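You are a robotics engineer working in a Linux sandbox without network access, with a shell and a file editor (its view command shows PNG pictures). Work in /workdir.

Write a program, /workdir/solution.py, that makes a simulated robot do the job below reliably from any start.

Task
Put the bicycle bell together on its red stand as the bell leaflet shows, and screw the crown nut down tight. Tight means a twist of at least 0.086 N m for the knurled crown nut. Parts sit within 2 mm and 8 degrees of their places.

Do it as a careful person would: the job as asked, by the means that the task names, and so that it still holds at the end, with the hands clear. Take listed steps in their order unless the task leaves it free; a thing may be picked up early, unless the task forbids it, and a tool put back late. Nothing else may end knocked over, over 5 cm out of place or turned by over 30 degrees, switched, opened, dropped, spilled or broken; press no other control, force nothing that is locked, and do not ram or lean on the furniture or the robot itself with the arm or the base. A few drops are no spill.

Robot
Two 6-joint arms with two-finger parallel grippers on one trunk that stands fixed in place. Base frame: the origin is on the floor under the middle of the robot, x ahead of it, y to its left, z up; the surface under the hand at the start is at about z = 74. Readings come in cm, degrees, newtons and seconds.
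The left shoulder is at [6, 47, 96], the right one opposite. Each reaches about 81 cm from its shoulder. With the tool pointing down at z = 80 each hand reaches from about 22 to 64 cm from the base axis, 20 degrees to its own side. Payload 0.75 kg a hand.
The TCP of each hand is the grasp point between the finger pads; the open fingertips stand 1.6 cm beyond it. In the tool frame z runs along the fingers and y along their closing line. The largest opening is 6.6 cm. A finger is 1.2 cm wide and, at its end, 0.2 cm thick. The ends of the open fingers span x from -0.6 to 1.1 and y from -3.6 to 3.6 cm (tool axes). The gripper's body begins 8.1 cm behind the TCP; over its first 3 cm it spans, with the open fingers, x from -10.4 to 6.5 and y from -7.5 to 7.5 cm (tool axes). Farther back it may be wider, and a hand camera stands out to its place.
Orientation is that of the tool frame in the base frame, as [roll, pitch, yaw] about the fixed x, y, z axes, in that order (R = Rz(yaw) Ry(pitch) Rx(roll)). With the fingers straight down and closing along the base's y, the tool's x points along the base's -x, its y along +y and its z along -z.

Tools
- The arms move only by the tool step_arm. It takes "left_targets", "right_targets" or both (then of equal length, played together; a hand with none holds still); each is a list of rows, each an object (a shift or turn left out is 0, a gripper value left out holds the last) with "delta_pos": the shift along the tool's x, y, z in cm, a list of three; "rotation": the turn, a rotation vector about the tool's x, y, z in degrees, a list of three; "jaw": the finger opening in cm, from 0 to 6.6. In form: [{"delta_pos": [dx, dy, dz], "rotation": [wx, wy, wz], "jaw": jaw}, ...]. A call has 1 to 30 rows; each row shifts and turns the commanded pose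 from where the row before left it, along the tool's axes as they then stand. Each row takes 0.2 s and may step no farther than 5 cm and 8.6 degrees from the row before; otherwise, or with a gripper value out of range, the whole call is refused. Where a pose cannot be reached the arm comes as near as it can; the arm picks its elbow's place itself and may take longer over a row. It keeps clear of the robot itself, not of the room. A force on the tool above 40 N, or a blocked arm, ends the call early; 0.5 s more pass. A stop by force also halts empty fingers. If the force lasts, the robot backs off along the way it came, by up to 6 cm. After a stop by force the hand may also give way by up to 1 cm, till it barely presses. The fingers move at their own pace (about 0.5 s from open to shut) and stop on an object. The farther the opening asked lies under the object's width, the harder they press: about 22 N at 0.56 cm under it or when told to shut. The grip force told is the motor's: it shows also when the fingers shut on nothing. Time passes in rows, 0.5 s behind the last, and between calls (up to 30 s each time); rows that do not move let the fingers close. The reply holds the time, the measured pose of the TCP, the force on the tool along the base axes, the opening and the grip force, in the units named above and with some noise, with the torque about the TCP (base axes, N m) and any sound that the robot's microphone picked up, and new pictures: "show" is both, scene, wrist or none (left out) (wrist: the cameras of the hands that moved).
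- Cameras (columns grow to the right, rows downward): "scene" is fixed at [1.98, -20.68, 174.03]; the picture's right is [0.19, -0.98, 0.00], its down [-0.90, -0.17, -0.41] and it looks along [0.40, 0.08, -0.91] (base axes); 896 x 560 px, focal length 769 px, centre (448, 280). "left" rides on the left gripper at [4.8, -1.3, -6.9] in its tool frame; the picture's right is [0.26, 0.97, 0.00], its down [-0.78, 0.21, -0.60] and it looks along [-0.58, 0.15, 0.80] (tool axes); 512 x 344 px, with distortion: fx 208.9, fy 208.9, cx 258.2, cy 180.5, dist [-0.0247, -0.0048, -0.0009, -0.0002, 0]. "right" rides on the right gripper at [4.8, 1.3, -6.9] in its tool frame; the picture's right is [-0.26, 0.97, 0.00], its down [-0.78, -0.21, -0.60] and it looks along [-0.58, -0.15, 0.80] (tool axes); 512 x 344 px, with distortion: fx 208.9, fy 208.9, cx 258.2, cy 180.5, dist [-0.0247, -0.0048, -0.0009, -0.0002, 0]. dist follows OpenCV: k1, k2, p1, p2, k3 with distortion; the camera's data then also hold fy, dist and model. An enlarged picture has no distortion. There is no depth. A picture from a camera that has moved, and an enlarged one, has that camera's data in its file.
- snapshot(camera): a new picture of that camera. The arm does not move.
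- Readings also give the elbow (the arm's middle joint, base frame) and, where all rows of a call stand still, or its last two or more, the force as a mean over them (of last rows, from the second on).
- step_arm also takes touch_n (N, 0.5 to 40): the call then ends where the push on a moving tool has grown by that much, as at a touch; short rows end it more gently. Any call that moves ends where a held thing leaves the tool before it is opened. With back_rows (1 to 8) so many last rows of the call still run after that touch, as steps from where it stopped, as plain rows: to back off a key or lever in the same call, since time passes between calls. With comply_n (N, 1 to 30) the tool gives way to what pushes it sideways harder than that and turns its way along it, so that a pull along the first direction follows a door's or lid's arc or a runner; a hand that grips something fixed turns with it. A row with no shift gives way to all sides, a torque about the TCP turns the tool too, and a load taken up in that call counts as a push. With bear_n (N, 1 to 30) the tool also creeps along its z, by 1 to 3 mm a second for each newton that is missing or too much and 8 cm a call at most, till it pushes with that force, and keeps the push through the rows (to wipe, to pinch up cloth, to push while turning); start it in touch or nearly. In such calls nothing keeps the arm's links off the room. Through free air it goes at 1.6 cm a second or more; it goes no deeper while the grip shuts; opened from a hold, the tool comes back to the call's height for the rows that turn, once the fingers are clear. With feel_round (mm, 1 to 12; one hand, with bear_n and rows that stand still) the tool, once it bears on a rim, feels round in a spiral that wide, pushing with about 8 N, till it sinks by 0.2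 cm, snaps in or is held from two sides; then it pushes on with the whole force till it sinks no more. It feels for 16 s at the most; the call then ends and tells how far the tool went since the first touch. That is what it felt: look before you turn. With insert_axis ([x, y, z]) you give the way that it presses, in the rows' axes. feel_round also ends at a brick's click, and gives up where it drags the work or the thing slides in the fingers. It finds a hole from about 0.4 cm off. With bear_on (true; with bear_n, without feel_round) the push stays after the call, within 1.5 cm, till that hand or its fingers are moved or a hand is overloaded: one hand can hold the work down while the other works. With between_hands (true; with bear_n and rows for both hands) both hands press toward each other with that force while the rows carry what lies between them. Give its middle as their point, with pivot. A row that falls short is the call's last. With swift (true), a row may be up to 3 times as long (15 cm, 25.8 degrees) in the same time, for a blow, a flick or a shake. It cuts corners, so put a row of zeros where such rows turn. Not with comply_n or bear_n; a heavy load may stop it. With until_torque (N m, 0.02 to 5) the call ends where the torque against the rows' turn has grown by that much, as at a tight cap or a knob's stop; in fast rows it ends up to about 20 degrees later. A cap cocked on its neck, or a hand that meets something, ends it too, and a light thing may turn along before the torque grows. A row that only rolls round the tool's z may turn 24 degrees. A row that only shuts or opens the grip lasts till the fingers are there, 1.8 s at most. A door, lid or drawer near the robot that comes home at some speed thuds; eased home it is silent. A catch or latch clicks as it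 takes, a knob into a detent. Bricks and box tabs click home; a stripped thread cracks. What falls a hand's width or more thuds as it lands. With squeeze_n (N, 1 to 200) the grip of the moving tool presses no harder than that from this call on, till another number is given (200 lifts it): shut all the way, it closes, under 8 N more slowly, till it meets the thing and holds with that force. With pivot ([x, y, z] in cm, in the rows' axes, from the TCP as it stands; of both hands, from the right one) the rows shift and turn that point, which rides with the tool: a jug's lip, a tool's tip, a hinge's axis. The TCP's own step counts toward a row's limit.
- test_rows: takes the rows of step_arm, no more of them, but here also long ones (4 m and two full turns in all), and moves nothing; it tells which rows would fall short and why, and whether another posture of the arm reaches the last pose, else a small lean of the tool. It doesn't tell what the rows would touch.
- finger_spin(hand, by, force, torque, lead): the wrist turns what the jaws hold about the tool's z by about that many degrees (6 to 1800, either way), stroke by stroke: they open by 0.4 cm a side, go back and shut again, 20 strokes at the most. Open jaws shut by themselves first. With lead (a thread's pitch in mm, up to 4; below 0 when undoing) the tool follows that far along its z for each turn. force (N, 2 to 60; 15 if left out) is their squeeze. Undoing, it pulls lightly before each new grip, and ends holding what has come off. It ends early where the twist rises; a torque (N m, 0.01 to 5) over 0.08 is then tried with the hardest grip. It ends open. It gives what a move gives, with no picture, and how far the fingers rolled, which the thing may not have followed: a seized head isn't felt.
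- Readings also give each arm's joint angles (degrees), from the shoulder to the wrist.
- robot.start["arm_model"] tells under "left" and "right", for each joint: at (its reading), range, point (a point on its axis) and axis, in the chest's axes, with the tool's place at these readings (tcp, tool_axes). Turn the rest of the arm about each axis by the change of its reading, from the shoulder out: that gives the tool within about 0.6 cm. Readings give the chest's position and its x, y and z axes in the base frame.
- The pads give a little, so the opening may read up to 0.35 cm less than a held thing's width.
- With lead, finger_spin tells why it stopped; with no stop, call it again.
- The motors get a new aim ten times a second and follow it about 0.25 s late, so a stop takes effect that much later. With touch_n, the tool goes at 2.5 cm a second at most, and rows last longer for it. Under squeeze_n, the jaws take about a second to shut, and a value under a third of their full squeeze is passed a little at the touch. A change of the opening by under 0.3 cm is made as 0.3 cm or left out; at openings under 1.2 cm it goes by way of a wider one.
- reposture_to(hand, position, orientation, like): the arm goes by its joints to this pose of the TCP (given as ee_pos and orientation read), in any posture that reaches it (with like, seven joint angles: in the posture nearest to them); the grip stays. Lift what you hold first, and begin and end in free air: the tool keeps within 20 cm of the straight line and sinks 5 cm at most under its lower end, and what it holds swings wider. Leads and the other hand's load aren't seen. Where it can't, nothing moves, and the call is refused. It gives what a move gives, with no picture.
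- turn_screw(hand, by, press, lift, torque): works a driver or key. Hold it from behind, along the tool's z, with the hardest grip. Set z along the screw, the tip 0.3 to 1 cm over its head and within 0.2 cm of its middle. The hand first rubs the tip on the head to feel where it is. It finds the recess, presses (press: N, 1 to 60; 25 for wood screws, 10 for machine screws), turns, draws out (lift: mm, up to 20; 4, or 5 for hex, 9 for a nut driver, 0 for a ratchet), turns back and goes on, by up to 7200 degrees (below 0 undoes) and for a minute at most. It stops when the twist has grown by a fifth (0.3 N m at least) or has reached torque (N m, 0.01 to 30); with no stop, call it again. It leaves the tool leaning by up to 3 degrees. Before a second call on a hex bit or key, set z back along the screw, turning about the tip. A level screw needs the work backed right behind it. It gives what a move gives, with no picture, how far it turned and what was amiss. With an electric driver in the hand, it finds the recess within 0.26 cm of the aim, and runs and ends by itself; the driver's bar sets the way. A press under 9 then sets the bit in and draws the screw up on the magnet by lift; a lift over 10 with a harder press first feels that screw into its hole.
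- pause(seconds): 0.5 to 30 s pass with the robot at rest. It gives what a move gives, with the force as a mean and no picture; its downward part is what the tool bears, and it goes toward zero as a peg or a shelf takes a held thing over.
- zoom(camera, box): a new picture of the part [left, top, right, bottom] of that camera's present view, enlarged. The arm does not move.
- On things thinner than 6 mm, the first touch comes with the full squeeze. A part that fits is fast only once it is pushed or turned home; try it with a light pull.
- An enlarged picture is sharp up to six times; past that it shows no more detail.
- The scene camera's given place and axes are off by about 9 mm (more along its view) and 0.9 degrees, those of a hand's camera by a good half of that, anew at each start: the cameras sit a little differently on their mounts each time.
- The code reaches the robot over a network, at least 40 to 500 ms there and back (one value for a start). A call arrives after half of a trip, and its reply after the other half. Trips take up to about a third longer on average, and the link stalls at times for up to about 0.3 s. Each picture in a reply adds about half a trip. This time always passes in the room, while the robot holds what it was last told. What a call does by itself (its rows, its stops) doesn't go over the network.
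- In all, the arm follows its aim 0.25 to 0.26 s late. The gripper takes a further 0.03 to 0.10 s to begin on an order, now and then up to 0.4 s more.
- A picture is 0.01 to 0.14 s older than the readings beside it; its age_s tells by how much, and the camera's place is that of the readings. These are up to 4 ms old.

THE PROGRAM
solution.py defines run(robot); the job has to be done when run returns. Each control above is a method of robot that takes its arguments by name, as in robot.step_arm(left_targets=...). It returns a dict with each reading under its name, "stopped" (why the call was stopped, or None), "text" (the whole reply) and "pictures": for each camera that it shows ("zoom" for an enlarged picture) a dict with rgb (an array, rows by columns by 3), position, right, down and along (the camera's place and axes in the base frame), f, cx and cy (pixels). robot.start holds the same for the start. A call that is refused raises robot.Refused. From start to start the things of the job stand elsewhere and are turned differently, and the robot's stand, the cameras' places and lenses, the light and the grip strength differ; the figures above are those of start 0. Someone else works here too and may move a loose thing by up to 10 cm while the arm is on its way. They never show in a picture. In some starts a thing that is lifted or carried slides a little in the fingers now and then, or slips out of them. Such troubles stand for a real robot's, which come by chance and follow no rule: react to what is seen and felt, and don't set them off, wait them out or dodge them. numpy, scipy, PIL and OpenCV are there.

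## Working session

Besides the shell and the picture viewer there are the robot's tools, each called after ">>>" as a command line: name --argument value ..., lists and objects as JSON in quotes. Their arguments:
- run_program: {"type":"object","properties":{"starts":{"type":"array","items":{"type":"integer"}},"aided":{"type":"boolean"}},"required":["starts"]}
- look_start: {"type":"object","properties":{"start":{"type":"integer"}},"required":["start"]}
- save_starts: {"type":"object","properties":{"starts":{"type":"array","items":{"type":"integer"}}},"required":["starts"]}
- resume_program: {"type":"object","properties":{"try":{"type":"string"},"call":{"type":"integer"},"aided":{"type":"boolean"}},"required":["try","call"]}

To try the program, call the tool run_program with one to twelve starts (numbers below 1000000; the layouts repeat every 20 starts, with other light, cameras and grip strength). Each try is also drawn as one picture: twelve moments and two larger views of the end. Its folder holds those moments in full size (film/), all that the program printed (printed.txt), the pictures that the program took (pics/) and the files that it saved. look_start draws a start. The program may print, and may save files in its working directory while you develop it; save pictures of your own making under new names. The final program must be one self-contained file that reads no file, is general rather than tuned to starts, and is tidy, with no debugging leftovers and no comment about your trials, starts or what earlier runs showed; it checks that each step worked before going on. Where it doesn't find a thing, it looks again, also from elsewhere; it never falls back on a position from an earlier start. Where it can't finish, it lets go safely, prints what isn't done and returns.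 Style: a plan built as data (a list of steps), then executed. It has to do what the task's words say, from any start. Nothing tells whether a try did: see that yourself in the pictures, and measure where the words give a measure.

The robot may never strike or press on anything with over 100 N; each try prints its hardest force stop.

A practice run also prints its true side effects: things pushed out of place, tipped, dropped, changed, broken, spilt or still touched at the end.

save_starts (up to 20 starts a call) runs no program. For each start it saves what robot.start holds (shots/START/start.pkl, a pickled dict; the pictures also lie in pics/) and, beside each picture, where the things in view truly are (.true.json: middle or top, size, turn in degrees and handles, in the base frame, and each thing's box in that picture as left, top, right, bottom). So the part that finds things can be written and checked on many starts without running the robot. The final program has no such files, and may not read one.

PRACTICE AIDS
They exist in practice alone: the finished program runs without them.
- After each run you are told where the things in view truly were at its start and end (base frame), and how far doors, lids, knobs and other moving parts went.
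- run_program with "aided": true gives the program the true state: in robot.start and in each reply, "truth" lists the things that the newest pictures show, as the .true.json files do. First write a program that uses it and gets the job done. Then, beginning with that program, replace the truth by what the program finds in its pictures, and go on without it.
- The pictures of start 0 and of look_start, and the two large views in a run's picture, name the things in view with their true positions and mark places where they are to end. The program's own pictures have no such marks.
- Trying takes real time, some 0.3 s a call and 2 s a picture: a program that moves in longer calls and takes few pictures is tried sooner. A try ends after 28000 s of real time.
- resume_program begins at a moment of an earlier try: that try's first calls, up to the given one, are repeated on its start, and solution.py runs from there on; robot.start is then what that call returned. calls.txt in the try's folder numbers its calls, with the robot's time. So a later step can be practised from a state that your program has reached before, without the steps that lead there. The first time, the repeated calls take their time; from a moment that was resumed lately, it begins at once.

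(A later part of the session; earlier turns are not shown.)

```bash
cd /workdir; cat dev/kit.py dev/cal.py; cat dev/room.py
```

```text
# ---------------------------------------------------------------- the kit

BOARD, TABLE = (-14.0, 12.0, -26.0, 26.0), -0.9
BELL = np.array([0.0, 0.0, 7.0])
PLATE = 6.21
LEVER_PIN, GEAR_PIN, SPRING_PIN, EAR_PIN = (-1.7, -0.8), (-0.1, 1.5), (0.9, -1.6), (0.12, 1.02)

FOOT = soft_box(-4.5, 4.5, -6.5, 6.5, 0.0, 1.98, 0.27)
CRADLE = join([soft_box(x, x + 0.79, y, y + 1.58, 1.7, 5.19, 0.25) for x in (-1.49, 0.7) for y in (-5.79, 4.21)])
HANDLEBAR = lathe([(0, -6.39), (1.06, -6.39), (1.06, 6.39), (0, 6.39)], count=32).at(pose((0, 0, 4.33)) @ about(0, 90))
BASE = join([lathe([(0, 5.92), (2.7, 5.92), (2.7, PLATE), (0, PLATE)], count=48),
             loft([[(*(2.55 * a), PLATE), (*(2.55 * a), 6.51), (*(2.7 * a), 6.51), (*(2.7 * a), PLATE)]
                   for a in circle(40, -94, 176)]),
             pin(0.53, PLATE, 6.49, 0), pin(0.38, 6.49, 8.75, 0.05), pin(0.245, 8.75, 9.7, 0.105),
             pin(0.2, PLATE, 7.08, 0.08, LEVER_PIN), pin(0.2, PLATE, 7.08, 0.08, GEAR_PIN),
             pin(0.35, PLATE, 6.45, 0, SPRING_PIN), pin(0.15, 6.45, 7.07, 0.07, SPRING_PIN)])
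STAND = FOOT + CRADLE + HANDLEBAR + BASE
SURROUNDINGS = join([box(0, 0.5, -50, -5, 0, 33).at(pose((16.2, 0, TABLE)) @ about(1, 36)), box(16, 30, -5, 45, 4.5, 5)])
HOMES = {'gear': spun(8.2, (-8.55, 11.5, 0.6)), 'pinion': spun(12.9, (-8.55, 19, 0.8)), 'rotor': spun(90, (-0.53, 12.5, 0.8)),
         'first ring': pose((-0.25, 20, 0.8)), 'second ring': pose((6.6, 20, 0.8))}
BLOCKS = box(-10.5, -6.05, -15.34, -10.8, 0, 0.9) + box(-8.8, -6.23, -20.26, -19.68, 0, 0.9)
PEGS = join([pin(0.6, 0, 0.8, 0, (3.0, -20.55)), pin(0.21, 0.8, 1.14, 0, (3.0, -20.55)),
             *(pin(0.55, 0, home[2, 3], 0, home[:2, 3]) for home in HOMES.values())])
# The heights of the table, the board, the blocks and the stand's foot.
LEVELS = np.array([TABLE, 0, 0.9, 1.98])

# Each part has its origin where its bore meets its underside.
LEVER = join([prism([(2.5, -0.43), (2.5, 0.43), (0.56, 0.43), (0.47, 1.05), (0.14, 1.35), (-0.2, 1.09), (-0.28, 0.46), (-0.49, 0.15),
                     *teeth(191.9 + 4.83 * np.arange(-2, 3), 4.83, 2.24, 2.37, 0.8, 0.25), (-0.27, -0.43)], 0, 0.24, (0, 0)),
              tube(0.26, 0.435, 0.24, 0.67), pin(0.15, 0.24, 0.85, 0.07, EAR_PIN), soft_box(2.3, 3.79, -0.47, 0.51, 0, 1.5, 0.23)])
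SPRING = join([tube(0.245, 0.35, 0, 0.29, (-1, 0)), tube(0.245, 0.35, 0, 0.29, (1, 0)),
               pin(0.26, -0.57, 0.57, 0).at(pose((0, 0, 0.3)) @ about(1, 90)).weighted(np.array([0.3, 0]))])
GEAR = cog(22, 0.226, 0.838, 0.935, 0.76, 0.3, 0.5).at(pose((0, 0, 0.3))) + tube(0.226, 0.45, 0, 0.3).weighted(0.2)
PINION = cog(14, 0.407, 0.565, 0.662, 0.74, 0.29, 0.62)
WING = soft_box(0.59, 2.04, -0.48, 0.48, 0, 0.25, 0.06) + pin(0.18, 0.25, 0.85, 0.07, (1.5, 0))
ROTOR = bush(0.41, 0.675, 0.99) + WING + WING.at(spun(180))
RING = bush(0.268, 0.644, 0.395)
NUT = cog(20, 0.25, 0.739, 0.803, 0.73, 0.42, 0.905) + lathe(circle(6, 0, 90) * (0.725, 0.33) + (0, 0.905), count=20, crease=0)
DOME = lathe([(0.27, 2.1), (2.0, 1.5), (2.77, 0.5), (2.77, 0), (2.89, 0), *(circle(12, 0, 88.1) ** (0.7, 1) * (2.89, 1.75) + (0, 0.45)),
              (0.27, 2.1), (2.0, 1.5)], count=64)
DOME.weights[(DOME.edges[:, :2, 2].max(1) > 0.5) & (DOME.edges[:, :2, 2].max(1) < 2.09)] *= 0.3
DOME.weights[np.linalg.norm(DOME.edges[:, :2, :2], axis=2).max(1) < 0.3] *= 5


def all_round(count):
    return np.arange(count) * 360 / count


def pinches(centre, width, yaws, rolls=(0,), cost=0.0):
    """Poses of the hand that pinch a part at a point, as (pose, width, cost). With no yaw it closes along the part's y."""
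    hands = (spun(np.array(yaws), centre)[:, None, None, None] @ about(0, np.array(rolls))[:, None, None]
             @ about(1, all_round(60))[:, None] @ pose(np.outer((-0.25, 0, 0.25), (1, 0, 0))))
    costs = cost + (wrap(np.array(rolls), 90)[:, None, None] / 8) ** 2 + np.array([0.25, 0, 0.25]) + np.zeros(hands.shape[:4])
    return [(hand, width, each) for hand, each in zip(hands.reshape(-1, 4, 4), costs.ravel())]


class Part:
    """A part of the bell: its shape, how it can be held and where it is thought to be.

    It looks the same in so many turns about its z, its bore opens at its mouth, and the jaws open by the slack to
    let it go. Its spot is the point under it where it was last known to be."""

    def __init__(self, name, mesh, turns, grips, mouth=(0, 0, 0), slack=0.6):
        self.name, self.mesh, self.turns, self.mouth, self.slack = name, mesh, turns, np.array(mouth, float), slack
        self.grips, self.widths, self.costs = (np.array(column) for column in zip(*grips))
        self.cloud = mesh.cloud(0.14)
        self.middle = (self.cloud.min(0) + self.cloud.max(0)) / 2
        self.radius = np.linalg.norm(self.cloud - self.middle, axis=1).max()
        self.twins = about(2, all_round(turns))
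        self.pose, self.spot, self.sketchbook = HOMES.get(name), np.zeros(3), None

    def under(self, where):
        return np.r_[apply(where, self.middle)[:2], apply(where, self.cloud)[:, 2].min()]

    def shun(self, grip):
        """Makes a grip that has failed, and those like it, less attractive."""
        likeness = np.sum(self.grips[:, :3, :3] * self.grips[grip, :3, :3], axis=(1, 2)) - 3
        self.costs = self.costs + 3 * np.exp(4 * likeness)

    def nearest_twin(self, where, other):
        twins = where @ self.twins
        return twins[np.argmax(np.sum(twins[:, :3, :3] * other[:3, :3], axis=(1, 2)))]

    def apart(self, a, b):
        """How unlike two poses of the part look, in degrees, with a millimetre counting as two."""
        step = gap(self.nearest_twin(a, b), b, apply(b, self.middle))
        return np.linalg.norm(step[3:]) + 20 * np.linalg.norm(apply(a, self.middle) - apply(b, self.middle))


def make_parts():
    ring = pinches((0, 0, 0.15), 1.29, all_round(24))
    coil = pinches((0, 0, 0.28), 0.52, (0, 180), (-18, -6, 0, 6, 18, 60, 72, 84, 90, 96, 108, 120))
    # Taken by its ends, the spring swings round unless the fingertips lie along the axes of its eyes.
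    eyes = [(hand @ pose(0.1 * UP), width, cost) for hand, width, cost in pinches((0, 0, 0.145), 2.7, (90, 270), cost=-1)
            if abs(hand[2, 2]) < 0.15]
    return {part.name: part for part in (
        Part('lever', LEVER, 1, pinches((3.05, 0.02, 0.6), 0.98, (0, 180))
             + pinches((3.05, 0.02, 0.75), 1.49, (90, 270), cost=0.5)),
        Part('spring', SPRING, 2, coil + eyes, slack=0.4),
        Part('gear', GEAR, 22, pinches((0, 0, 0.48), 1.87, all_round(22))),
        Part('pinion', PINION, 14, pinches((0, 0, 0.26), 1.32, all_round(28))),
        Part('rotor', ROTOR, 2, pinches((0, 0, 0.5), 1.35, np.add.outer((0, 180), range(-45, 46, 9)).ravel())),
        Part('first ring', RING, 24, ring), Part('second ring', RING, 24, ring),
        Part('dome', DOME, 24, pinches((0, 0, 0.27), 5.78, all_round(24)), mouth=(0, 0, 2.1)),
        Part('nut', NUT, 20, pinches((0, 0, 0.42), 1.6, all_round(20))))}


# ---------------------------------------------------------------- calibration

# Views of the stand: its distance from the camera, and the wrist's three angles.
STAND_VIEWS = ((25, 0, 70, 0), (22, 0, 50, -50), (21, 25, 75, -110), (20, 0, 75, -160), (20, -25, 60, -60), (19, 0, 35, 20),
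               (19, 25, 65, 70), (18, -15, 70, 150), (30, 0, 100, 90))


def red_patches(view):
    """The places where the stand may be, by the red patches of a picture, the likeliest first."""
    red, green, blue = cv2.GaussianBlur(view.rgb, (0, 0), 1.5).astype(float).transpose(2, 0, 1)
    redness = np.minimum(red - 3 * green + 2 * blue, red - green) / (red + green + blue + 30)
    found = []
    for level in (0.02, 0.04, 0.07, 0.11, 0.16):
        mask = cv2.morphologyEx((redness > level).astype(np.uint8), cv2.MORPH_CLOSE, np.ones((11, 11), np.uint8))
        for contour in cv2.findContours(mask, cv2.RETR_EXTERNAL, cv2.CHAIN_APPROX_SIMPLE)[0]:
            middle, size, _ = cv2.minAreaRect(view.on_level(contour[:, 0], 1.7)[:, :2].astype(np.float32))
            found.append((np.linalg.norm(np.sort(size) - (9.5, 13.5)), np.array([*middle, 0])))
    places = []
    for misfit, place in sorted(found, key=lambda item: item[0]):
        if misfit < 7 and np.linalg.norm(place) < 25 and all(np.linalg.norm(place - other) > 1.5 for other in places):
            places.append(place)
    return places[:3]


def find_stand(arm, room):
    """Looks down at the table till the stand is recognised, and ties the arm to it."""
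    for waist, shoulder, elbow, pitch in ((-57, 25, 55, 108), (-45, 20, 62, 115), (-35, 15, 70, 105), (-45, 5, 80, 85)):
        arm.follow([np.array([waist * arm.side, shoulder, elbow, 0, pitch, 0])], jaw=WIDEST)
        arm.halt()
        wide = arm.picture(apply(arm.camera_at(arm.q), (0, 0, 30)), 60)
        for place in red_patches(wide):
            view = arm.picture(place + 4 * UP, 24)
            match = best_fit(view, STAND, pose(place), np.diag([0.6, 0.6, 1, 3, 3, 3]) ** 2, 0.5, 8, cover=view.fingers,
                             pivot=place + 4 * UP)
            note('stand?', place, match.score)  #D
            if match.score > 0.38:
                arm.learn(view, match, BELL)
                return
    raise Setback('the red stand was not found')


def see_stand(arm, cover=None, span=13, tries=6):
    view = arm.picture(BELL - 2.5 * UP, span)
    cover = view.fingers if cover is None else view.fingers + cover
    return view, best_fit(view, STAND, pose(), arm.doubt(arm.q, BELL), 0.45, tries, cover=cover, pivot=BELL)


def calibrate(arm, room):
    find_stand(arm, room)
    for distance, roll, pitch, spin in STAND_VIEWS:
        wish = np.array([roll * arm.side, pitch, spin * arm.side])
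        goal = room.vantage(arm, BELL - 2 * UP, distance, lambda _, q: np.linalg.norm((q[:, 3:] - wish) * (1, 1, 0.5), axis=1), 3)
        if goal is not None:
            room.go(arm, goal)
            view, match = see_stand(arm)
            show(view, STAND.at(match.pose), 'stand %.2f' % match.score)  #D
            if match.score > 0.38:
                arm.learn(view, match, BELL)
    if len(arm.sightings) < 6:
        raise Setback('the stand was not seen well enough')


def find_fingertips(arm, room):
    """Measures where the fingers are from the camera, with the bare board behind them."""
    for y in (17, 10, 22):
        room.go(arm, room.vantage(arm, np.array([-3.0, y * arm.side, 0]), 17, lambda sight, q: np.abs(q[:, 5]) / 200 - sight[:, 2]))
        seen = []
        for jaw in (2.0, WIDEST):
            arm.grip(jaw)
            view = arm.picture(apply(arm.pose, (-0.6, 0, -0.8)), 6.5 if jaw > 3 else 4)
            seen.append((view, arm.jaw))
        step, covariance = np.zeros(6), np.diag([0.4, 0.4, 0.5, 0.6, 0.6, 0.6]) ** 2
        scores = []
        for view, jaw in seen[::-1] + seen:
            view.camera = inverse(arm.palm)
            belief = Belief(nudge(step, np.zeros(3)), covariance)
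            match = best_fit(view, fingers(jaw, 2), belief.pose, covariance + 1e-5 * np.eye(6), 0.8, 6)
            scores.append(match.score)
            belief.take(match, 1e-5 * np.eye(6))
            step, covariance = gap(belief.pose, pose(), np.zeros(3)), belief.covariance
            show(view, fingers(jaw, 2).at(belief.pose), 'fingers %.2f' % match.score)  #D
        note('fingers', step, scores)  #D
        if min(scores[2:]) > 0.65:
            arm.palm = arm.palm @ belief.pose
            return
    raise Setback('the fingertips were not seen well enough')


# ---------------------------------------------------------------- keeping clear

DOWN = about(1, 180)
ATTITUDES = np.array([about(2, yaw) @ about(1, pitch) @ about(0, roll) @ DOWN for yaw in range(0, 360, 15)
                      for pitch in range(-45, 46, 9) for roll in range(-30, 31, 10)])


def floor(points, margin=0.1):
    x, y = points[..., 0], points[..., 1]
    on_board = (x > BOARD[0] - margin) & (x < BOARD[1] + margin) & (y > BOARD[2] - margin) & (y < BOARD[3] + margin)
    return np.where(on_board, 0.0, TABLE)


def headroom(hands, jaw):
    """For each pose of the hand, how far the gripper stays over board and table."""
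    corners = apply(hands, gripper_corners(jaw))
    return np.min(corners[..., 2] - floor(corners) - np.repeat([0, 0.3], [16, 8]), axis=-1)


class Room:
    """What the hands have to keep clear of, as named clouds of points."""

    def __init__(self):
        rim = np.array([(BOARD[i], BOARD[j], 0) for i, j in ((0, 2), (1, 2), (1, 3), (0, 3))])
        self.clouds = {'base': BASE.cloud(0.14), 'stand': (FOOT + CRADLE + HANDLEBAR).cloud(0.5),
                       'supports': (BLOCKS + PEGS).cloud(0.3), 'surroundings': SURROUNDINGS.cloud(2.0),
                       'rim': np.linspace(rim, np.roll(rim, 1, axis=0), 150).reshape(-1, 3)}

    def put(self, part, where):
        part.pose = where
        if where is None:
            self.clouds.pop(part.name, None)
        else:
            self.clouds[part.name], part.spot = apply(where, part.cloud), part.under(where)

    def points(self, skip=()):
        return np.concatenate([cloud for name, cloud in self.clouds.items() if name not in skip])

    def clearance(self, hands, narrow, wide, skip=()):
        """For each pose of the hand, how near the gripper comes to anything."""
        points = self.points(skip)
        points = points[np.linalg.norm(points - hands[:, :3, 3].mean(0), axis=1) < 22 + np.ptp(hands[:, :3, 3], axis=0).max()]
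        return np.minimum(headroom(hands, wide), gripper_distance(apply(inverse(hands), points), narrow, wide).min(1, initial=9))

    def load_clearance(self, hands, load, skip=()):
        """For each pose of the hand, how near the points that it carries come to anything."""
        points = apply(hands, load)
        distance = cKDTree(self.points(skip)).query(points, distance_upper_bound=3)[0]
        return np.minimum(distance, points[..., 2] - floor(points)).min(1)

    def route(self, arm, goal, jaw):
        """Joint angles that lead to the goal, rising as little as keeps the hand and its load clear."""
        start, best = arm.pose, (-np.inf, None)
        for rise in (0, 2, 4, 7, 11, 16):
            ends = []
            for end in (start, goal):
                height = min(rise, max(20 - end[2, 3], 0))
                inward = unit((arm.shoulder - end[:3, 3]) * (1, 1, 0)) * max(height - 4, 0) * 0.4
                ends.append(arm.joints_for(between(end, pose(UP * height + inward) @ end, 4)))
            count = int(np.abs(ends[1][-1] - ends[0][-1]).max() / 4) + 6
            path = np.r_[ends[0], np.linspace(ends[0][-1], ends[1][-1], count), ends[1][::-1], arm.joints_for(goal)[None]]
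            hands = arm.hand_at(path)
            room = self.clearance(hands, min(jaw, arm.jaw), max(jaw, arm.jaw))
            if arm.load:
                room = np.minimum(room, self.load_clearance(hands, apply(arm.held, arm.load.cloud[::6])))
            away = np.minimum(*(np.linalg.norm(hands[:, :3, 3] - end[:3, 3], axis=1) + least
                                for end, least in ((start, min(room[0], 0.4) - 0.2), (goal, min(room[-1], 0.4) - 0.2))))
            spare = np.min(room - np.minimum(away * np.where(away > 0, 0.4, 1), 2.0)) - 3 * np.any(path[:, 2] < 16)
            if spare > best[0]:
                best = spare, path
            if spare >= 0:
                break
        if best[0] < 0: note('   tight route', best[0])  #D
        return best[1]

    def go(self, arm, goal, jaw=None):
        if goal is None:
            raise Setback('there is no room for the hand')
        arm.follow(self.route(arm, goal, arm.jaw if jaw is None else jaw), 0.7 if arm.load else 1.0, jaw=jaw)
        arm.halt()

    def vantage(self, arm, point, distance, cost, margin=1.5):
        """The cheapest free pose from which the camera sees the point between the open fingers."""
        eye = inverse(arm.palm)[:3, 3]
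        hands = pose(point) @ ATTITUDES @ pose(-eye - distance * unit((0.6, 0, 0.9) - eye))
        joints = arm.joints_for(hands)
        allowed = arm.chain.allows(joints)
        hands, joints = hands[allowed], joints[allowed]
        order = np.argsort(cost(unit(apply(hands, eye) - point), joints))
        for first in range(0, len(order), 20):
            batch = hands[order[first:first + 20]]
            free = batch[self.clearance(batch, WIDEST, WIDEST) > margin]
            if len(free):
                return free[0]
        return None

    def park(self, arm):
        self.go(arm, arm.hand_at(np.array([3.0 * arm.side, -20, 112, 0, 88, 0])), WIDEST)
```

```bash
cd /workdir; cat dev/find.py dev/res.py; cat sh.py raw.py sidx.py nutlog.sh; grep -h "fingers \[" runs/0[23]*_start*/log.txt | tail -50
```

```text
# ---------------------------------------------------------------- finding parts

def sphere(count):
    z, angle = 1 - (2 * np.arange(count) + 1) / count, np.arange(count) * np.pi * (3 - 5 ** 0.5)
    return np.c_[np.sqrt(1 - z * z)[:, None] * np.c_[np.cos(angle), np.sin(angle)], z]


def righting(ups):
    """The turns that bring these directions to the vertical."""
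    axes = unit(np.cross(ups, UP) + (1e-9, 0, 0))
    return pose(np.zeros_like(ups), turn(axes * np.degrees(np.arccos(np.clip(ups[..., 2:], -1, 1)))))


class Sketchbook:
    """The ways in which a part may lie, and short strokes along its edges as they show from all sides."""

    SIDES, STROKES = sphere(160), 56

    def __init__(self, part):
        ups = np.r_[[UP], sphere(90)] if part.turns < 3 else np.insert(circle(13, 0, 180)[:, ::-1], 1, 0, axis=1)
        lying = righting(ups) @ pose(-part.middle)
        heights = apply(lying, part.cloud)[..., 2]
        lying = (pose(np.outer(-heights.min(1), UP)) @ lying)[np.ptp(heights, axis=1) < min(3.6, 1.5 * part.radius + 0.8)]
        yaws = all_round(int(np.clip(16 * part.radius, 24, 48)))
        self.poses = (about(2, yaws[yaws < 360 / (2 if part.turns == 2 else 1)])[:, None] @ lying).reshape(-1, 4, 4)
        self.middle, self.strokes = part.middle, []
        blank = {'rgb': np.zeros((300, 300, 3), np.uint8), 'f': 3000 / part.radius, 'cx': 150, 'cy': 150}
        view = View(blank, pose())
        for turned in inverse(righting(-self.SIDES)):
            view.camera = pose(part.middle) @ turned @ pose(-25 * UP)
            points, normals, weight, edge, _ = view.outline(part.mesh, spacing=5)
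            outward = (normals * np.sign(np.sum(normals * (view.project(points)[0] - 150), 1))[:, None]) @ (1, 1j)
            weight = weight / np.sqrt(np.exp(-np.abs(outward[:, None] - outward) ** 2 / 0.2) @ weight)
            order = np.argsort(np.round(np.angle(outward / np.sqrt(weight @ outward ** 2 + 1e-9) * (1 - 1j)) * 4), kind='stable')
            marks = (np.arange(self.STROKES) + 0.5) / self.STROKES * weight.sum()
            chosen = order[np.searchsorted(np.cumsum(weight[order]), marks)]
            along = unit(np.diff(part.mesh.edges[edge[chosen], :2], axis=1)[:, 0])
            self.strokes.append(np.r_[points[chosen], points[chosen] + 0.05 * along])
        self.strokes = np.array(self.strokes)

    def shadows(self, eye):
        """For each pose, where the strokes show on the level it lies on, and in which of eight directions they run."""
        sides = np.argmax((apply(inverse(self.poses), eye) - self.middle) @ self.SIDES.T, axis=1)
        points = apply(self.poses, self.strokes[sides])
        start, end = np.split((eye + (points - eye) * eye[2] / (eye[2] - points[..., 2:]))[..., :2], 2, axis=1)
        x, y = np.moveaxis(end - start, -1, 0)
        return start, np.round(np.arctan2(y, x) * 8 / np.pi).astype(int) % 8


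def edge_maps(view, spot, count, pixel, cover):
    """How clearly edges of eight directions show on the level around a spot, in cells of two pixels."""
    ticks = pixel * np.arange(-2 * count, 2 * count + 1)
    pixels, depth = view.project(spot + np.stack(np.meshgrid(ticks, ticks, 0, indexing='ij'), -1)[:, :, 0])
    pixels, shrink = pixels.astype(np.float32), pixel * view.f / np.median(depth)
    flat = cv2.remap(cv2.GaussianBlur(np.sqrt(view.rgb.astype(np.float32) + 8), (0, 0), 0.7 * max(shrink, 1)), pixels, None,
                     cv2.INTER_LINEAR, borderMode=cv2.BORDER_REPLICATE)
    bare = cv2.erode(cv2.remap(np.uint8(~view.mask(cover.over(spot[2] + 0.25))), pixels, None, cv2.INTER_NEAREST), np.ones((7, 7), np.uint8))
    gx, gy = np.gradient(flat, axis=(0, 1))
    maps = []
    for c, s in circle(16)[:8]:
        clear = np.maximum(np.linalg.norm(gy * c - gx * s, axis=2) - 1.1 * np.linalg.norm(gx * c + gy * s, axis=2), 0) ** 2
        clear = cv2.dilate(bare * clear / (clear + 0.04), np.ones((3, 3), np.uint8))
        maps.append((cv2.GaussianBlur(clear, (0, 0), 0.6) - 0.8 * cv2.GaussianBlur(clear, (0, 0), 12))[::2, ::2])
    return np.array(maps, np.float32)


def scan(view, part, spot, reach, pixel, cover):
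    """The poses in which a part may lie on the level around a spot, with their merits, the best first."""
    if part.sketchbook is None:
        part.sketchbook = Sketchbook(part)
    points, directions = part.sketchbook.shadows(view.eye - spot)
    cells, steps = np.round(points / pixel / 2).astype(int), int(reach / pixel / 2)
    margin = np.abs(cells).max()
    windows = sliding_window_view(edge_maps(view, spot, margin + steps, pixel, cover), (2 * steps + 1,) * 2, axis=(1, 2))
    merits, places = [], []
    for direction, cell in zip(directions, cells + margin):
        quarters = windows[direction.reshape(4, -1), *cell.T.reshape(2, 4, -1)].mean(1)
        total = np.prod(np.maximum(quarters, 0) + 0.02, axis=0)
        merits.append(total.max() ** 0.25)
        places.append((*np.divmod(total.argmax(), len(total)), steps))
    poses = pose(spot + (np.array(places) - steps) * 2 * pixel) @ part.sketchbook.poses
    merits = np.array(merits) + 0.015 * poses[:, 2, 2]
    order = np.argsort(-merits)
    return merits[order], poses[order]


def rating(match):
    return (match.score - 0.1) * match.count ** 0.5


def recognise(view, part, spot, cover):
    """The best merit of a part near a spot in a close picture, and its likeliest poses."""
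    merits, poses = scan(view, part, spot, 1.0, 0.025, cover)
    guesses, matches = [], []
    for guess in poses[:300]:
        if len(guesses) < 8 and all(part.apart(guess, other) > 25 for other in guesses):
            guesses.append(guess)
            match = Match(guess)
            for spread in ((0.06, 0.06, 0.3, 7, 7, 5), (0.03, 0.03, 0.3, 4, 4, 3)):
                match = fit([view], part.mesh, match.pose, np.array(spread), cover, apply(match.pose, part.middle))
            matches.append(match)
    return merits[0], [match.pose for match in sorted(matches, key=rating, reverse=True)[:4]]


def reconcile(views, covers, part, guess, tilt):
    """The pose near a guess that suits pictures from several sides, each a little off, and its match in each."""
    stray, matches = sigmas(0.08, 0.08, 0.08, tilt / 4, tilt / 4, 1), []
    for doubt in (sigmas(0.2, 0.2, 0.4, tilt, tilt, 4), sigmas(0.2, 0.2, 0.2, tilt / 2, tilt / 2, 2)):
        belief, matches = Belief(guess, doubt), []
        for view, cover in zip(views, covers):
            matches.append(best_fit(view, part.mesh, belief.pose, belief.covariance + stray, 1, 2, cover=cover))
            if matches[-1].score > 0.15:
                belief.take(matches[-1], stray)
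        guess = belief.pose
    return guess, matches
def restore(robot, run, number):
    class R: start = pickle.load(open('/workdir/shots/0/start.pkl', 'rb'))
    job = Job(R); now = robot.start['t']; r = robot.pause(seconds=.5)
    arms, hand, parts, fitted, S = pickle.load(open('/workdir/runs/%s/state%02d.pkl' % (run, number), 'rb'))[:5]
    aims = {}
    with open('/workdir/runs/%s/trace.pkl' % run, 'rb') as f:
        while True:
            try: x = pickle.load(f)
            except EOFError: break
            if x[1] <= now + .05: aims[x[0]] = x[2]; hand = x[0]
    for h, a in job.arms.items():
        a.chain.__dict__.update(arms[h].pop('chain_')); a.__dict__.update(arms[h]); a.robot = robot; a.aim = aims[h]; a.read(r)
    job.arm = job.arms[hand]
    for n, (where, spot) in parts.items(): job.room.put(job.parts[n], where); job.parts[n].spot = spot
    job.fitted = {job.parts[n] for n in fitted}
    if S is not None: _LOG['S'] = S
    return job
def yaw_of(robot, hand, name='nut'):
    return [(t['name'].split()[-1], t['yaw']) for t in robot.snapshot(camera=hand)['truth'] if name in t['name'] or 'dome' in t['name']]
# sheet of a run's s###.jpg overlays: sh.py run first last [cols] [scale]
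import sys,cv2,numpy as np,glob
run=sys.argv[1]; F=sorted(glob.glob('runs/%s/s[0-9][0-9][0-9].jpg'%run))
idx=[]
for a in sys.argv[2].split(','):
    if '-' in a[1:]: i,j=a.split('-'); idx+=range(int(i),int(j)+1)
    else: idx.append(int(a))
cols=int(sys.argv[3]) if len(sys.argv)>3 else 4; w=int(sys.argv[4]) if len(sys.argv)>4 else 480
ims=[]
for i in idx:
    if i>len(F): break
    im=cv2.imread(F[i-1 if i>0 else i]); im=(255*(im/255.)**.75).astype(np.uint8); im=cv2.resize(im,(w,w*346//512),interpolation=cv2.INTER_AREA)
    cv2.putText(im,'s%d'%i,(4,im.shape[0]-6),0,.5,(255,255,0),1,cv2.LINE_AA); ims.append(im)
ims+=[np.zeros_like(ims[0])]*(-len(ims)%cols)
cv2.imwrite('pics/a.png',np.vstack([np.hstack(ims[i:i+cols]) for i in range(0,len(ims),cols)])); print(len(F))
# raw views by time: raw.py run t0 t1 [cols] [w]
import sys,pickle,cv2,numpy as np
run,t0,t1=sys.argv[1],float(sys.argv[2]),float(sys.argv[3]); cols=int(sys.argv[4]) if len(sys.argv)>4 else 3; w=int(sys.argv[5]) if len(sys.argv)>5 else 512
f=open('runs/%s/views.pkl'%run,'rb'); ims=[]
while True:
    try: d=pickle.load(f)
    except EOFError: break
    if t0<=d['t']<=t1:
        im=cv2.imdecode(d['png'],1)[:,:,::-1]; im=(255*(im/255.)**.75).astype(np.uint8); im=cv2.resize(im,(w,w*346//512),interpolation=cv2.INTER_CUBIC)
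        cv2.putText(im,'%d t%d'%(d['n'],d['t']),(4,im.shape[0]-6),0,.5,(255,255,0),1,cv2.LINE_AA); ims.append(im)
ims+=[np.zeros_like(ims[0])]*(-len(ims)%cols)
cv2.imwrite('pics/b.png',np.vstack([np.hstack(ims[i:i+cols]) for i in range(0,len(ims),cols)]))
# index of the overlay pictures by time: sidx.py run t0 t1 -> numbers
import sys,re
run,t0,t1=sys.argv[1],int(sys.argv[2]),int(sys.argv[3])
import pickle,glob,os
n=0;out=[]
for l in open('runs/%s/log.txt'%run):
    m=re.match(r'\[(\d+) \d+\] +(\S+)',l)
    if not m: continue
    t,k=int(m[1]),m[2]
    c={'look':1,'held':1,'drift':1,'EXAMINE':2}.get(k,0)
    out+= [t]*c
F=len(glob.glob('runs/%s/s[0-9][0-9][0-9].jpg'%run)); off=F-len(out)
print(','.join(str(i+1+off) for i,t in enumerate(out) if t0<=t<=t1))
#!/bin/bash
sed -n '/## step 13/,$p' runs/$1/log.txt | grep -e NUT -e hard -e 'spun False' -e SLID -e SETB -e 'crown nut' -e dome | sed 's/  */ /g; s/truth //; s/knurled crown //; s/chrome //; s/ tilt 0//; s/\.000//' | awk '{sub(/^\[[0-9]+ [0-9]+\] /,""); if($1=="NUT") printf "\n"; printf "%s | ", $0}' | cut -c1-220; echo
[86 2] fingers [-0.239  0.047 -0.595 -0.135 -0.313 -0.284] [0.92  0.752 0.782 0.842]
[164 5] fingers [-0.279  0.218  0.078 -0.534  0.19  -0.033] [0.951 0.805 0.836 0.907]
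[73 3] fingers [-0.291 -0.095  0.382  0.257 -0.208  0.792] [0.948 0.826 0.84  0.918]
[140 5] fingers [ 0.238 -0.163 -1.028 -0.267 -0.866 -0.313] [0.921 0.768 0.777 0.897]
[77 3] fingers [ 0.508 -0.175 -0.451 -0.193 -0.411  0.185] [0.927 0.867 0.876 0.91 ]
[147 5] fingers [-0.464 -0.652  1.283 -0.056 -0.485 -0.976] [0.833 0.909 0.92  0.817]
[73 3] fingers [ 0.464  0.05  -0.002  0.596 -0.357 -0.385] [0.94  0.866 0.871 0.914]
[140 6] fingers [-0.22  -0.055  0.589  0.12  -0.242 -0.063] [0.973 0.893 0.899 0.952]
[81 2] fingers [-0.465 -0.037 -0.053  0.253 -0.673 -0.273] [0.922 0.78  0.815 0.857]
[152 5] fingers [ 0.131 -0.458 -0.73   0.223 -0.961  0.218] [0.966 0.877 0.887 0.931]
[73 2] fingers [-0.561  0.561  0.026 -0.019 -0.889  0.002] [0.937 0.854 0.859 0.926]
[141 5] fingers [-0.031  0.247  1.267 -0.343 -0.32  -0.467] [0.961 0.872 0.886 0.93 ]
[72 3] fingers [ 0.159  0.34   0.481  0.525 -0.656  0.135] [0.953 0.837 0.852 0.929]
[141 5] fingers [ 0.292  0.001 -0.225 -0.548 -0.893 -0.076] [0.968 0.819 0.84  0.913]
[72 2] fingers [-0.582  0.034  0.758  0.349 -0.569  0.249] [0.931 0.875 0.885 0.911]
[138 7] fingers [ 0.148 -0.241  0.276 -0.402  0.077 -0.121] [0.952 0.716 0.733 0.905]
[72 3] fingers [ 0.182  0.49  -0.254  0.476  0.188  0.646] [0.969 0.895 0.925 0.893]
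[138 5] fingers [ 1.116 -0.138 -0.648 -0.541  0.078 -0.081] [0.966 0.695 0.742 0.873]
[78 2] fingers [ 0.168  0.175  0.557  0.429 -0.209  0.016] [0.94  0.859 0.879 0.906]
[150 4] fingers [-0.114 -0.058 -0.401  0.031 -0.296 -0.845] [0.944 0.849 0.864 0.922]
[74 2] fingers [-0.129  0.368  0.234  0.722 -0.117 -0.005] [0.962 0.653 0.706 0.868]
[142 4] fingers [-0.026  0.201 -0.812 -0.14  -0.589  0.152] [0.96  0.852 0.867 0.933]
[78 2] fingers [ 0.742 -0.54  -0.227  0.569 -0.223  0.19 ] [0.925 0.817 0.833 0.891]
[151 5] fingers [ 0.013  0.043 -0.005 -0.363 -0.383 -0.082] [0.949 0.863 0.868 0.932]
[79 2] fingers [-0.16   0.414  0.098  0.305 -0.866  0.335] [0.935 0.833 0.853 0.9  ]
[153 4] fingers [ 0.277 -0.192  0.677 -0.635  0.204 -0.153] [0.971 0.893 0.895 0.959]
[81 2] fingers [ 0.911  0.17  -1.006  0.332 -1.179 -0.276] [0.866 0.793 0.803 0.841]
[155 4] fingers [ 0.177  0.169  0.342 -0.719 -0.637 -0.434] [0.966 0.859 0.871 0.939]
[91 2] fingers [-0.092  0.378  0.598  0.515 -0.24   0.233] [0.963 0.855 0.861 0.95 ]
[175 4] fingers [ 0.04   0.658 -0.116 -0.449 -0.31  -0.366] [0.966 0.84  0.855 0.938]
[73 2] fingers [-0.075  0.329 -0.109 -0.198 -0.05  -0.202] [0.956 0.861 0.865 0.936]
[141 4] fingers [ 0.23   0.105  0.106 -0.632 -0.971 -0.229] [0.948 0.756 0.773 0.908]
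[85 2] fingers [-0.253 -0.122  0.087 -0.238 -0.119 -0.01 ] [0.949 0.891 0.894 0.94 ]
[164 3] fingers [-0.031  0.094 -1.162  0.223  0.095 -0.009] [0.967 0.845 0.85  0.955]
[73 2] fingers [-0.681 -0.301 -0.205  0.415 -0.175  0.184] [0.92  0.835 0.834 0.902]
[141 4] fingers [-1.067 -0.086  0.714  0.37  -0.595 -0.156] [0.953 0.859 0.882 0.922]
[81 3] fingers [ 0.235  0.22  -0.263  0.566 -0.65   0.127] [0.915 0.693 0.732 0.85 ]
[155 5] fingers [ 0.371  0.424 -1.069  0.027 -0.151 -0.521] [0.951 0.845 0.852 0.932]
[91 2] fingers [-0.381 -0.123  0.372 -0.088 -0.774  1.225] [0.919 0.868 0.872 0.914]
[175 4] fingers [-0.596 -0.38   0.076 -0.639 -0.775 -0.576] [0.959 0.805 0.837 0.917]
[72 2] fingers [ 0.23  -0.96  -0.087  0.832 -0.562  0.165] [0.916 0.802 0.817 0.891]
[136 4] fingers [-0.325  0.273  0.628 -0.825 -0.907 -0.08 ] [0.937 0.783 0.822 0.866]
```

```bash
cd /workdir; for d in runs/033_*; do echo == $d; grep -E "SETBACK|PULL|STRAIGHTEN|INSPECT|SLID|DROPPED|tight route|refused" $d/log.txt | cut -c1-150; done
```

```text
== runs/033_start402
[449 48] INSPECT lever [-0.008  0.033  0.044  3.472 -2.46   0.267]
[562 53] INSPECT spring [-0.061 -0.013 -0.045  0.605  0.308 -3.109]
[569 54] INSPECT lever [ 0.002  0.025  0.042  3.942 -2.553  0.713]
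[699 60] INSPECT gear [-0.009 -0.068  0.068 -6.01   2.375 -0.773]
[901 66] INSPECT pinion [0.053 0.041 0.129 0.013 0.055 8.579]
[1018 72] INSPECT rotor [0.    0.017 0.059 0.711 0.421 0.989]
[1114 79] INSPECT first ring [-0.045  0.032 -0.007 -3.735  0.235  0.326]
[1130 82] INSPECT rotor [-0.047 -0.003  0.063 -3.007  0.297  1.318]
[1234 88] INSPECT second ring [-0.008 -0.031  0.062  0.771 -0.06  -0.358]
[1243 90] INSPECT rotor [-0.051 -0.053  0.014 -0.465 -0.553 -1.449]
[1348 97] INSPECT dome [-0.029  0.013 -0.021 -0.439 -0.039  0.02 ]
[1493 104] INSPECT nut [ 0.02   0.028  0.004 -0.013  0.172  1.477]
[1827 125] STAND SLID
[1845 126] PULL 1 0.137 0.137 8.908 idle 0.038
[1865 128] PULL 2 0.106 0.121 8.916 idle 0.038
[1887 130] PULL 3 0.110 0.118 8.925 idle 0.038
[1908 132] PULL 4 0.142 0.119 8.920 idle 0.038
[1931 134] PULL 5 0.157 0.137 8.924 idle 0.038
== runs/033_start407
[489 46] INSPECT lever [-0.006  0.033  0.043  3.158 -2.63   0.01 ]
[578 51] INSPECT spring [-0.034  0.022  0.026  0.993  0.68  -1.224]
[587 53] INSPECT lever [-0.002  0.025  0.058  3.644 -2.91   0.218]
[702 58] INSPECT gear [-0.057 -0.04   0.024 -5.832  2.645  2.046]
[839 66] INSPECT pinion [-0.003  0.048  0.006 -0.127  0.373  8.404]
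[961 72] INSPECT rotor [-0.043  0.007  0.017  0.463  0.148  7.82 ]
[992 74] STRAIGHTEN rotor [ 0.     0.     0.03   0.     0.    -8.559]
[1017 76] INSPECT rotor [ 0.03  -0.023  0.035  0.407 -0.022  1.659]
[1126 85] INSPECT first ring [-0.002  0.033 -0.006 -3.472 -0.056  0.173]
[1145 88] INSPECT rotor [ 0.002 -0.032  0.072 -3.135  0.5    2.214]
[1246 95] INSPECT second ring [-0.063  0.005  0.052  0.208 -0.031  0.079]
[1255 97] INSPECT rotor [ 0.005  0.022  0.067 -0.183  0.572  3.395]
[1278 98] STRAIGHTEN rotor [ 0.    0.    0.03  0.    0.   -3.23]
[1292 101] INSPECT rotor [0.005 0.001 0.026 0.401 0.599 0.293]
[1440 109] INSPECT dome [-0.028 -0.037 -0.002  1.297  0.408 -0.696]
[1534 115] INSPECT nut [ 0.027 -0.016 -0.015 -0.173 -0.102 -1.269]
[1991 136] PULL 1 0.103 0.103 8.831 idle 0.051
[2024 138] PULL 2 0.121 0.112 8.844 idle 0.051
[2053 140] PULL 3 0.118 0.114 8.850 idle 0.051
[2083 141] PULL 4 0.068 0.102 8.862 idle 0.051
[2111 143] PULL 5 0.153 0.113 8.855 idle 0.051
[2147 145] PULL 6 0.143 0.121 8.856 idle 0.051
== runs/033_start409
[429 47] INSPECT lever [-0.003  0.044  0.033  3.412 -2.66  -0.8  ]
[489 50] SETBACK fit the spring the fingers missed the spring
[739 74] INSPECT spring [ 0.049 -0.049 -0.099  0.619  0.805 -0.752]
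[745 75] INSPECT lever [ 0.002  0.046  0.051  4.363 -3.159  2.745]
[773 79]    tight route -0.026
[837 84] INSPECT gear [ 0.001 -0.046  0.081 -6.138  2.516  0.004]
[945 91] INSPECT pinion [-0.01   0.03  -0.041  0.114  0.154  0.216]
[1038 97] INSPECT rotor [-0.036  0.023  0.001  0.028  0.323  0.344]
[1122 104] INSPECT first ring [-0.029 -0.     0.032 -1.53   0.088 -0.128]
[1136 106] INSPECT rotor [-0.013  0.012 -0.005 -1.042 -0.024  0.451]
[1232 111] INSPECT second ring [-0.149 -0.041  0.045  0.6    0.322 -1.73 ]
[1246 113] INSPECT rotor [-0.022  0.004  0.003  0.05  -0.019 -0.37 ]
[1346 120] INSPECT dome [-0.026  0.01  -0.017 -0.522  0.001 -0.399]
[1444 129] INSPECT nut [ 0.029 -0.005 -0.005 -0.193  0.102 -0.033]
[1750 147] PULL 1 0.147 0.147 8.893 idle 0.048
[1776 149] PULL 2 0.124 0.136 8.901 idle 0.048
[1802 150] PULL 3 0.180 0.150 8.896 idle 0.048
== runs/033_start410
[465 47] INSPECT lever [-0.003  0.025  0.047  3.113 -2.745  0.222]
[615 53] SETBACK fit the spring the spring is not where it was expected
[680 60] SETBACK fit the spring the fingers missed the spring
[772 71] SETBACK fit the spring the fingers missed the spring
[804 81] SETBACK fit the spring the spring is not where it was expected
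[853 91] SETBACK fit the spring the spring is not where it was expected
[966 110] SETBACK fit the spring the spring is not where it was expected
== runs/033_start411
[444 47] INSPECT lever [-0.002  0.017  0.057  3.408 -2.55   0.075]
[560 52] INSPECT spring [ 0.003  0.005  0.02   0.358  0.918 -1.85 ]
[567 54] INSPECT lever [-0.012  0.023  0.081  4.088 -2.959  1.329]
[596 56]    tight route -0.004
[671 59] INSPECT gear [  0.004  -0.054   0.411 -14.234   2.943  -6.409]
[671 59] SETBACK fit the gear the gear does not sit in its place
[783 65] INSPECT gear [-0.025 -0.057  0.055 -5.849  2.776  1.904]
[890 72] INSPECT pinion [ 0.01  -0.031  0.052  0.313  0.245  0.13 ]
[995 80] INSPECT rotor [-0.106  0.107 -0.094  0.529  0.664  0.116]
[1084 87] INSPECT first ring [-0.009  0.045 -0.024 -3.68  -0.628 -0.41 ]
[1090 89] INSPECT rotor [ 0.002  0.067  0.112 -2.782  0.042  3.66 ]
[1119 91] STRAIGHTEN rotor [ 0.     0.     0.03   0.     0.    -3.432]
[1137 93] INSPECT rotor [-0.043 -0.043  0.128 -3.922  0.447  0.495]
[1265 101] INSPECT second ring [-0.047 -0.042  0.038  0.685 -0.108  0.133]
[1273 104] INSPECT rotor [-0.047  0.019  0.05  -0.533  0.055 -2.411]
[1363 110] INSPECT dome [ 0.013  0.021 -0.001 -0.246 -0.281  0.112]
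[1457 116] INSPECT nut [-0.002 -0.031 -0.026  0.121  0.021  0.227]
[1775 136] PULL 1 0.149 0.149 8.924 idle 0.031
[1798 138] PULL 2 0.159 0.154 8.890 idle 0.031
[1819 140] PULL 3 0.190 0.166 8.886 idle 0.031
== runs/033_start415
[473 49] INSPECT lever [-0.016  0.041  0.064  3.745 -1.84  -0.303]
[572 54] INSPECT spring [ 0.019 -0.012 -0.073 -7.495 -0.79  -2.01 ]
[579 55] INSPECT lever [-0.028  0.026  0.056  3.591 -2.632  0.027]
[607 57]    tight route -0.176
[632 59]    tight route -0.210
[722 63] INSPECT gear [-0.06  -0.122  0.137 -5.768  3.322 -0.017]
[808 70] INSPECT pinion [ 0.001  0.042  0.023  5.102  1.688 -4.453]
[882 76] INSPECT rotor [-0.027 -0.024  0.011  1.088  0.795  0.508]
[970 84] INSPECT first ring [-0.039  0.062 -0.037 -4.496  0.701 -0.391]
[981 86] INSPECT rotor [-0.02  -0.013  0.074 -3.368  0.637  0.733]
[1107 94] INSPECT second ring [-0.122 -0.135  0.101 -0.039 -0.319  2.143]
[1119 96] INSPECT rotor [-0.043 -0.013  0.034 -0.395  0.126 -0.505]
[1242 103] INSPECT dome [ 0.013 -0.003  0.078  1.84  -0.663  0.612]
[1331 108] INSPECT nut [-0.028 -0.028 -0.017  0.211  0.403 -1.415]
[1671 133] STAND SLID
[1688 134] PULL 1 0.094 0.094 8.913 idle 0.031
[1719 136] PULL 2 0.119 0.106 8.917 idle 0.031
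[1739 138] PULL 3 0.163 0.125 8.908 idle 0.031
[1771 140] PULL 4 0.160 0.147 8.904 idle 0.031
== runs/033_start416
[483 47] INSPECT lever [ 0.003  0.034  0.005  2.853 -3.082 -0.907]
[612 51] INSPECT spring [-0.023 -0.01  -0.056 -7.462  1.731 -0.377]
[621 53] INSPECT lever [-0.002  0.048  0.045  3.783 -3.058  0.395]
[712 58] INSPECT gear [-0.011 -0.046  0.048 -6.042  2.249  0.155]
[841 64] INSPECT pinion [-0.021  0.014 -0.006  0.008  0.162  1.342]
[937 70] INSPECT rotor [-0.058  0.02  -0.011  0.924  0.594  4.776]
[975 71] STRAIGHTEN rotor [ 0.     0.     0.03   0.     0.    -4.505]
[994 74] INSPECT rotor [-0.047  0.077  0.054  0.642  0.188  4.048]
[1025 75] STRAIGHTEN rotor [ 0.     0.     0.03   0.     0.    -3.733]
[1041 77] INSPECT rotor [-0.017 -0.041  0.038  0.416  0.255  3.195]
[1153 84] INSPECT first ring [ 0.043  0.07  -0.035 -4.311  0.119  0.422]
[1166 86] INSPECT rotor [-0.019 -0.044  0.098 -3.874  0.925  3.564]
[1196 88] STRAIGHTEN rotor [ 0.     0.     0.03   0.     0.    -3.379]
[1224 90] INSPECT rotor [ 0.035 -0.093  0.14  -4.458  1.66  -1.419]
[1357 97] INSPECT second ring [-0.039 -0.004  0.037  0.633 -0.794  0.209]
[1379 98] INSPECT rotor [ 0.042 -0.073  0.132 -0.64   0.104 -0.774]
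[1500 106] INSPECT dome [-0.008  0.024  0.059  0.834 -1.886  0.305]
[1594 112] INSPECT nut [-0.024  0.037  0.     0.06   0.152 -0.255]
[1795 125] PULL 1 0.031 0.031 9.123 idle 0.030
[2002 137] PULL 2 0.076 0.053 8.981 idle 0.031
[2028 140] PULL 3 0.054 0.053 8.926 idle 0.031
[2057 144] PULL 4 0.050 0.060 8.841 idle 0.031
[2088 146] PULL 5 0.049 0.051 8.849 idle 0.031
[2122 148] PULL 6 0.048 0.049 8.856 idle 0.031
[2152 152] PULL 7 0.047 0.048 8.832 idle 0.031
[2189 155] PULL 8 0.058 0.051 8.812 idle 0.031
[2216 157] PULL 9 0.118 0.074 8.809 idle 0.031
[2253 161] PULL 10 0.120 0.099 8.841 idle 0.031
[2280 164] PULL 11 0.149 0.129 8.857 idle 0.031
== runs/033_start417
[520 53] INSPECT lever [-0.037 -0.012 -0.007  3.012 -2.604  1.384]
[631 60] INSPECT spring [-0.022  0.022  0.03   0.437  1.66  -0.611]
[636 62] INSPECT lever [-0.021  0.041  0.076  3.095 -3.421  0.381]
[717 68] INSPECT gear [-0.013 -0.057  0.059 -6.179  2.259  0.299]
[807 77] INSPECT pinion [-0.013  0.022  0.006 -0.057  0.276  3.837]
[896 84] INSPECT rotor [-0.017 -0.023  0.018  0.197  0.077 -0.017]
[1005 93] INSPECT first ring [-0.063  0.039 -0.018 -3.692  0.237  1.416]
[1013 95] INSPECT rotor [-0.013 -0.009  0.07  -3.289  0.541  0.345]
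[1116 103] INSPECT second ring [ 0.078 -0.012  0.107  0.172 -0.461  1.268]
[1126 106] INSPECT rotor [-0.035  0.016  0.03  -0.19   0.1   -0.002]
[1218 114] INSPECT dome [-0.022  0.061  0.127 -0.743  0.24   1.02 ]
[1218 114]    tight route -0.528
[1312 119] INSPECT nut [-0.028  0.002 -0.008 -0.207  0.196  0.616]
[1620 138] PULL 1 0.118 0.118 8.851 idle 0.038
[1640 140] PULL 2 0.120 0.119 8.854 idle 0.038
[1666 142] PULL 3 0.117 0.118 8.855 idle 0.038
[1684 144] PULL 4 0.141 0.126 8.856 idle 0.038
```

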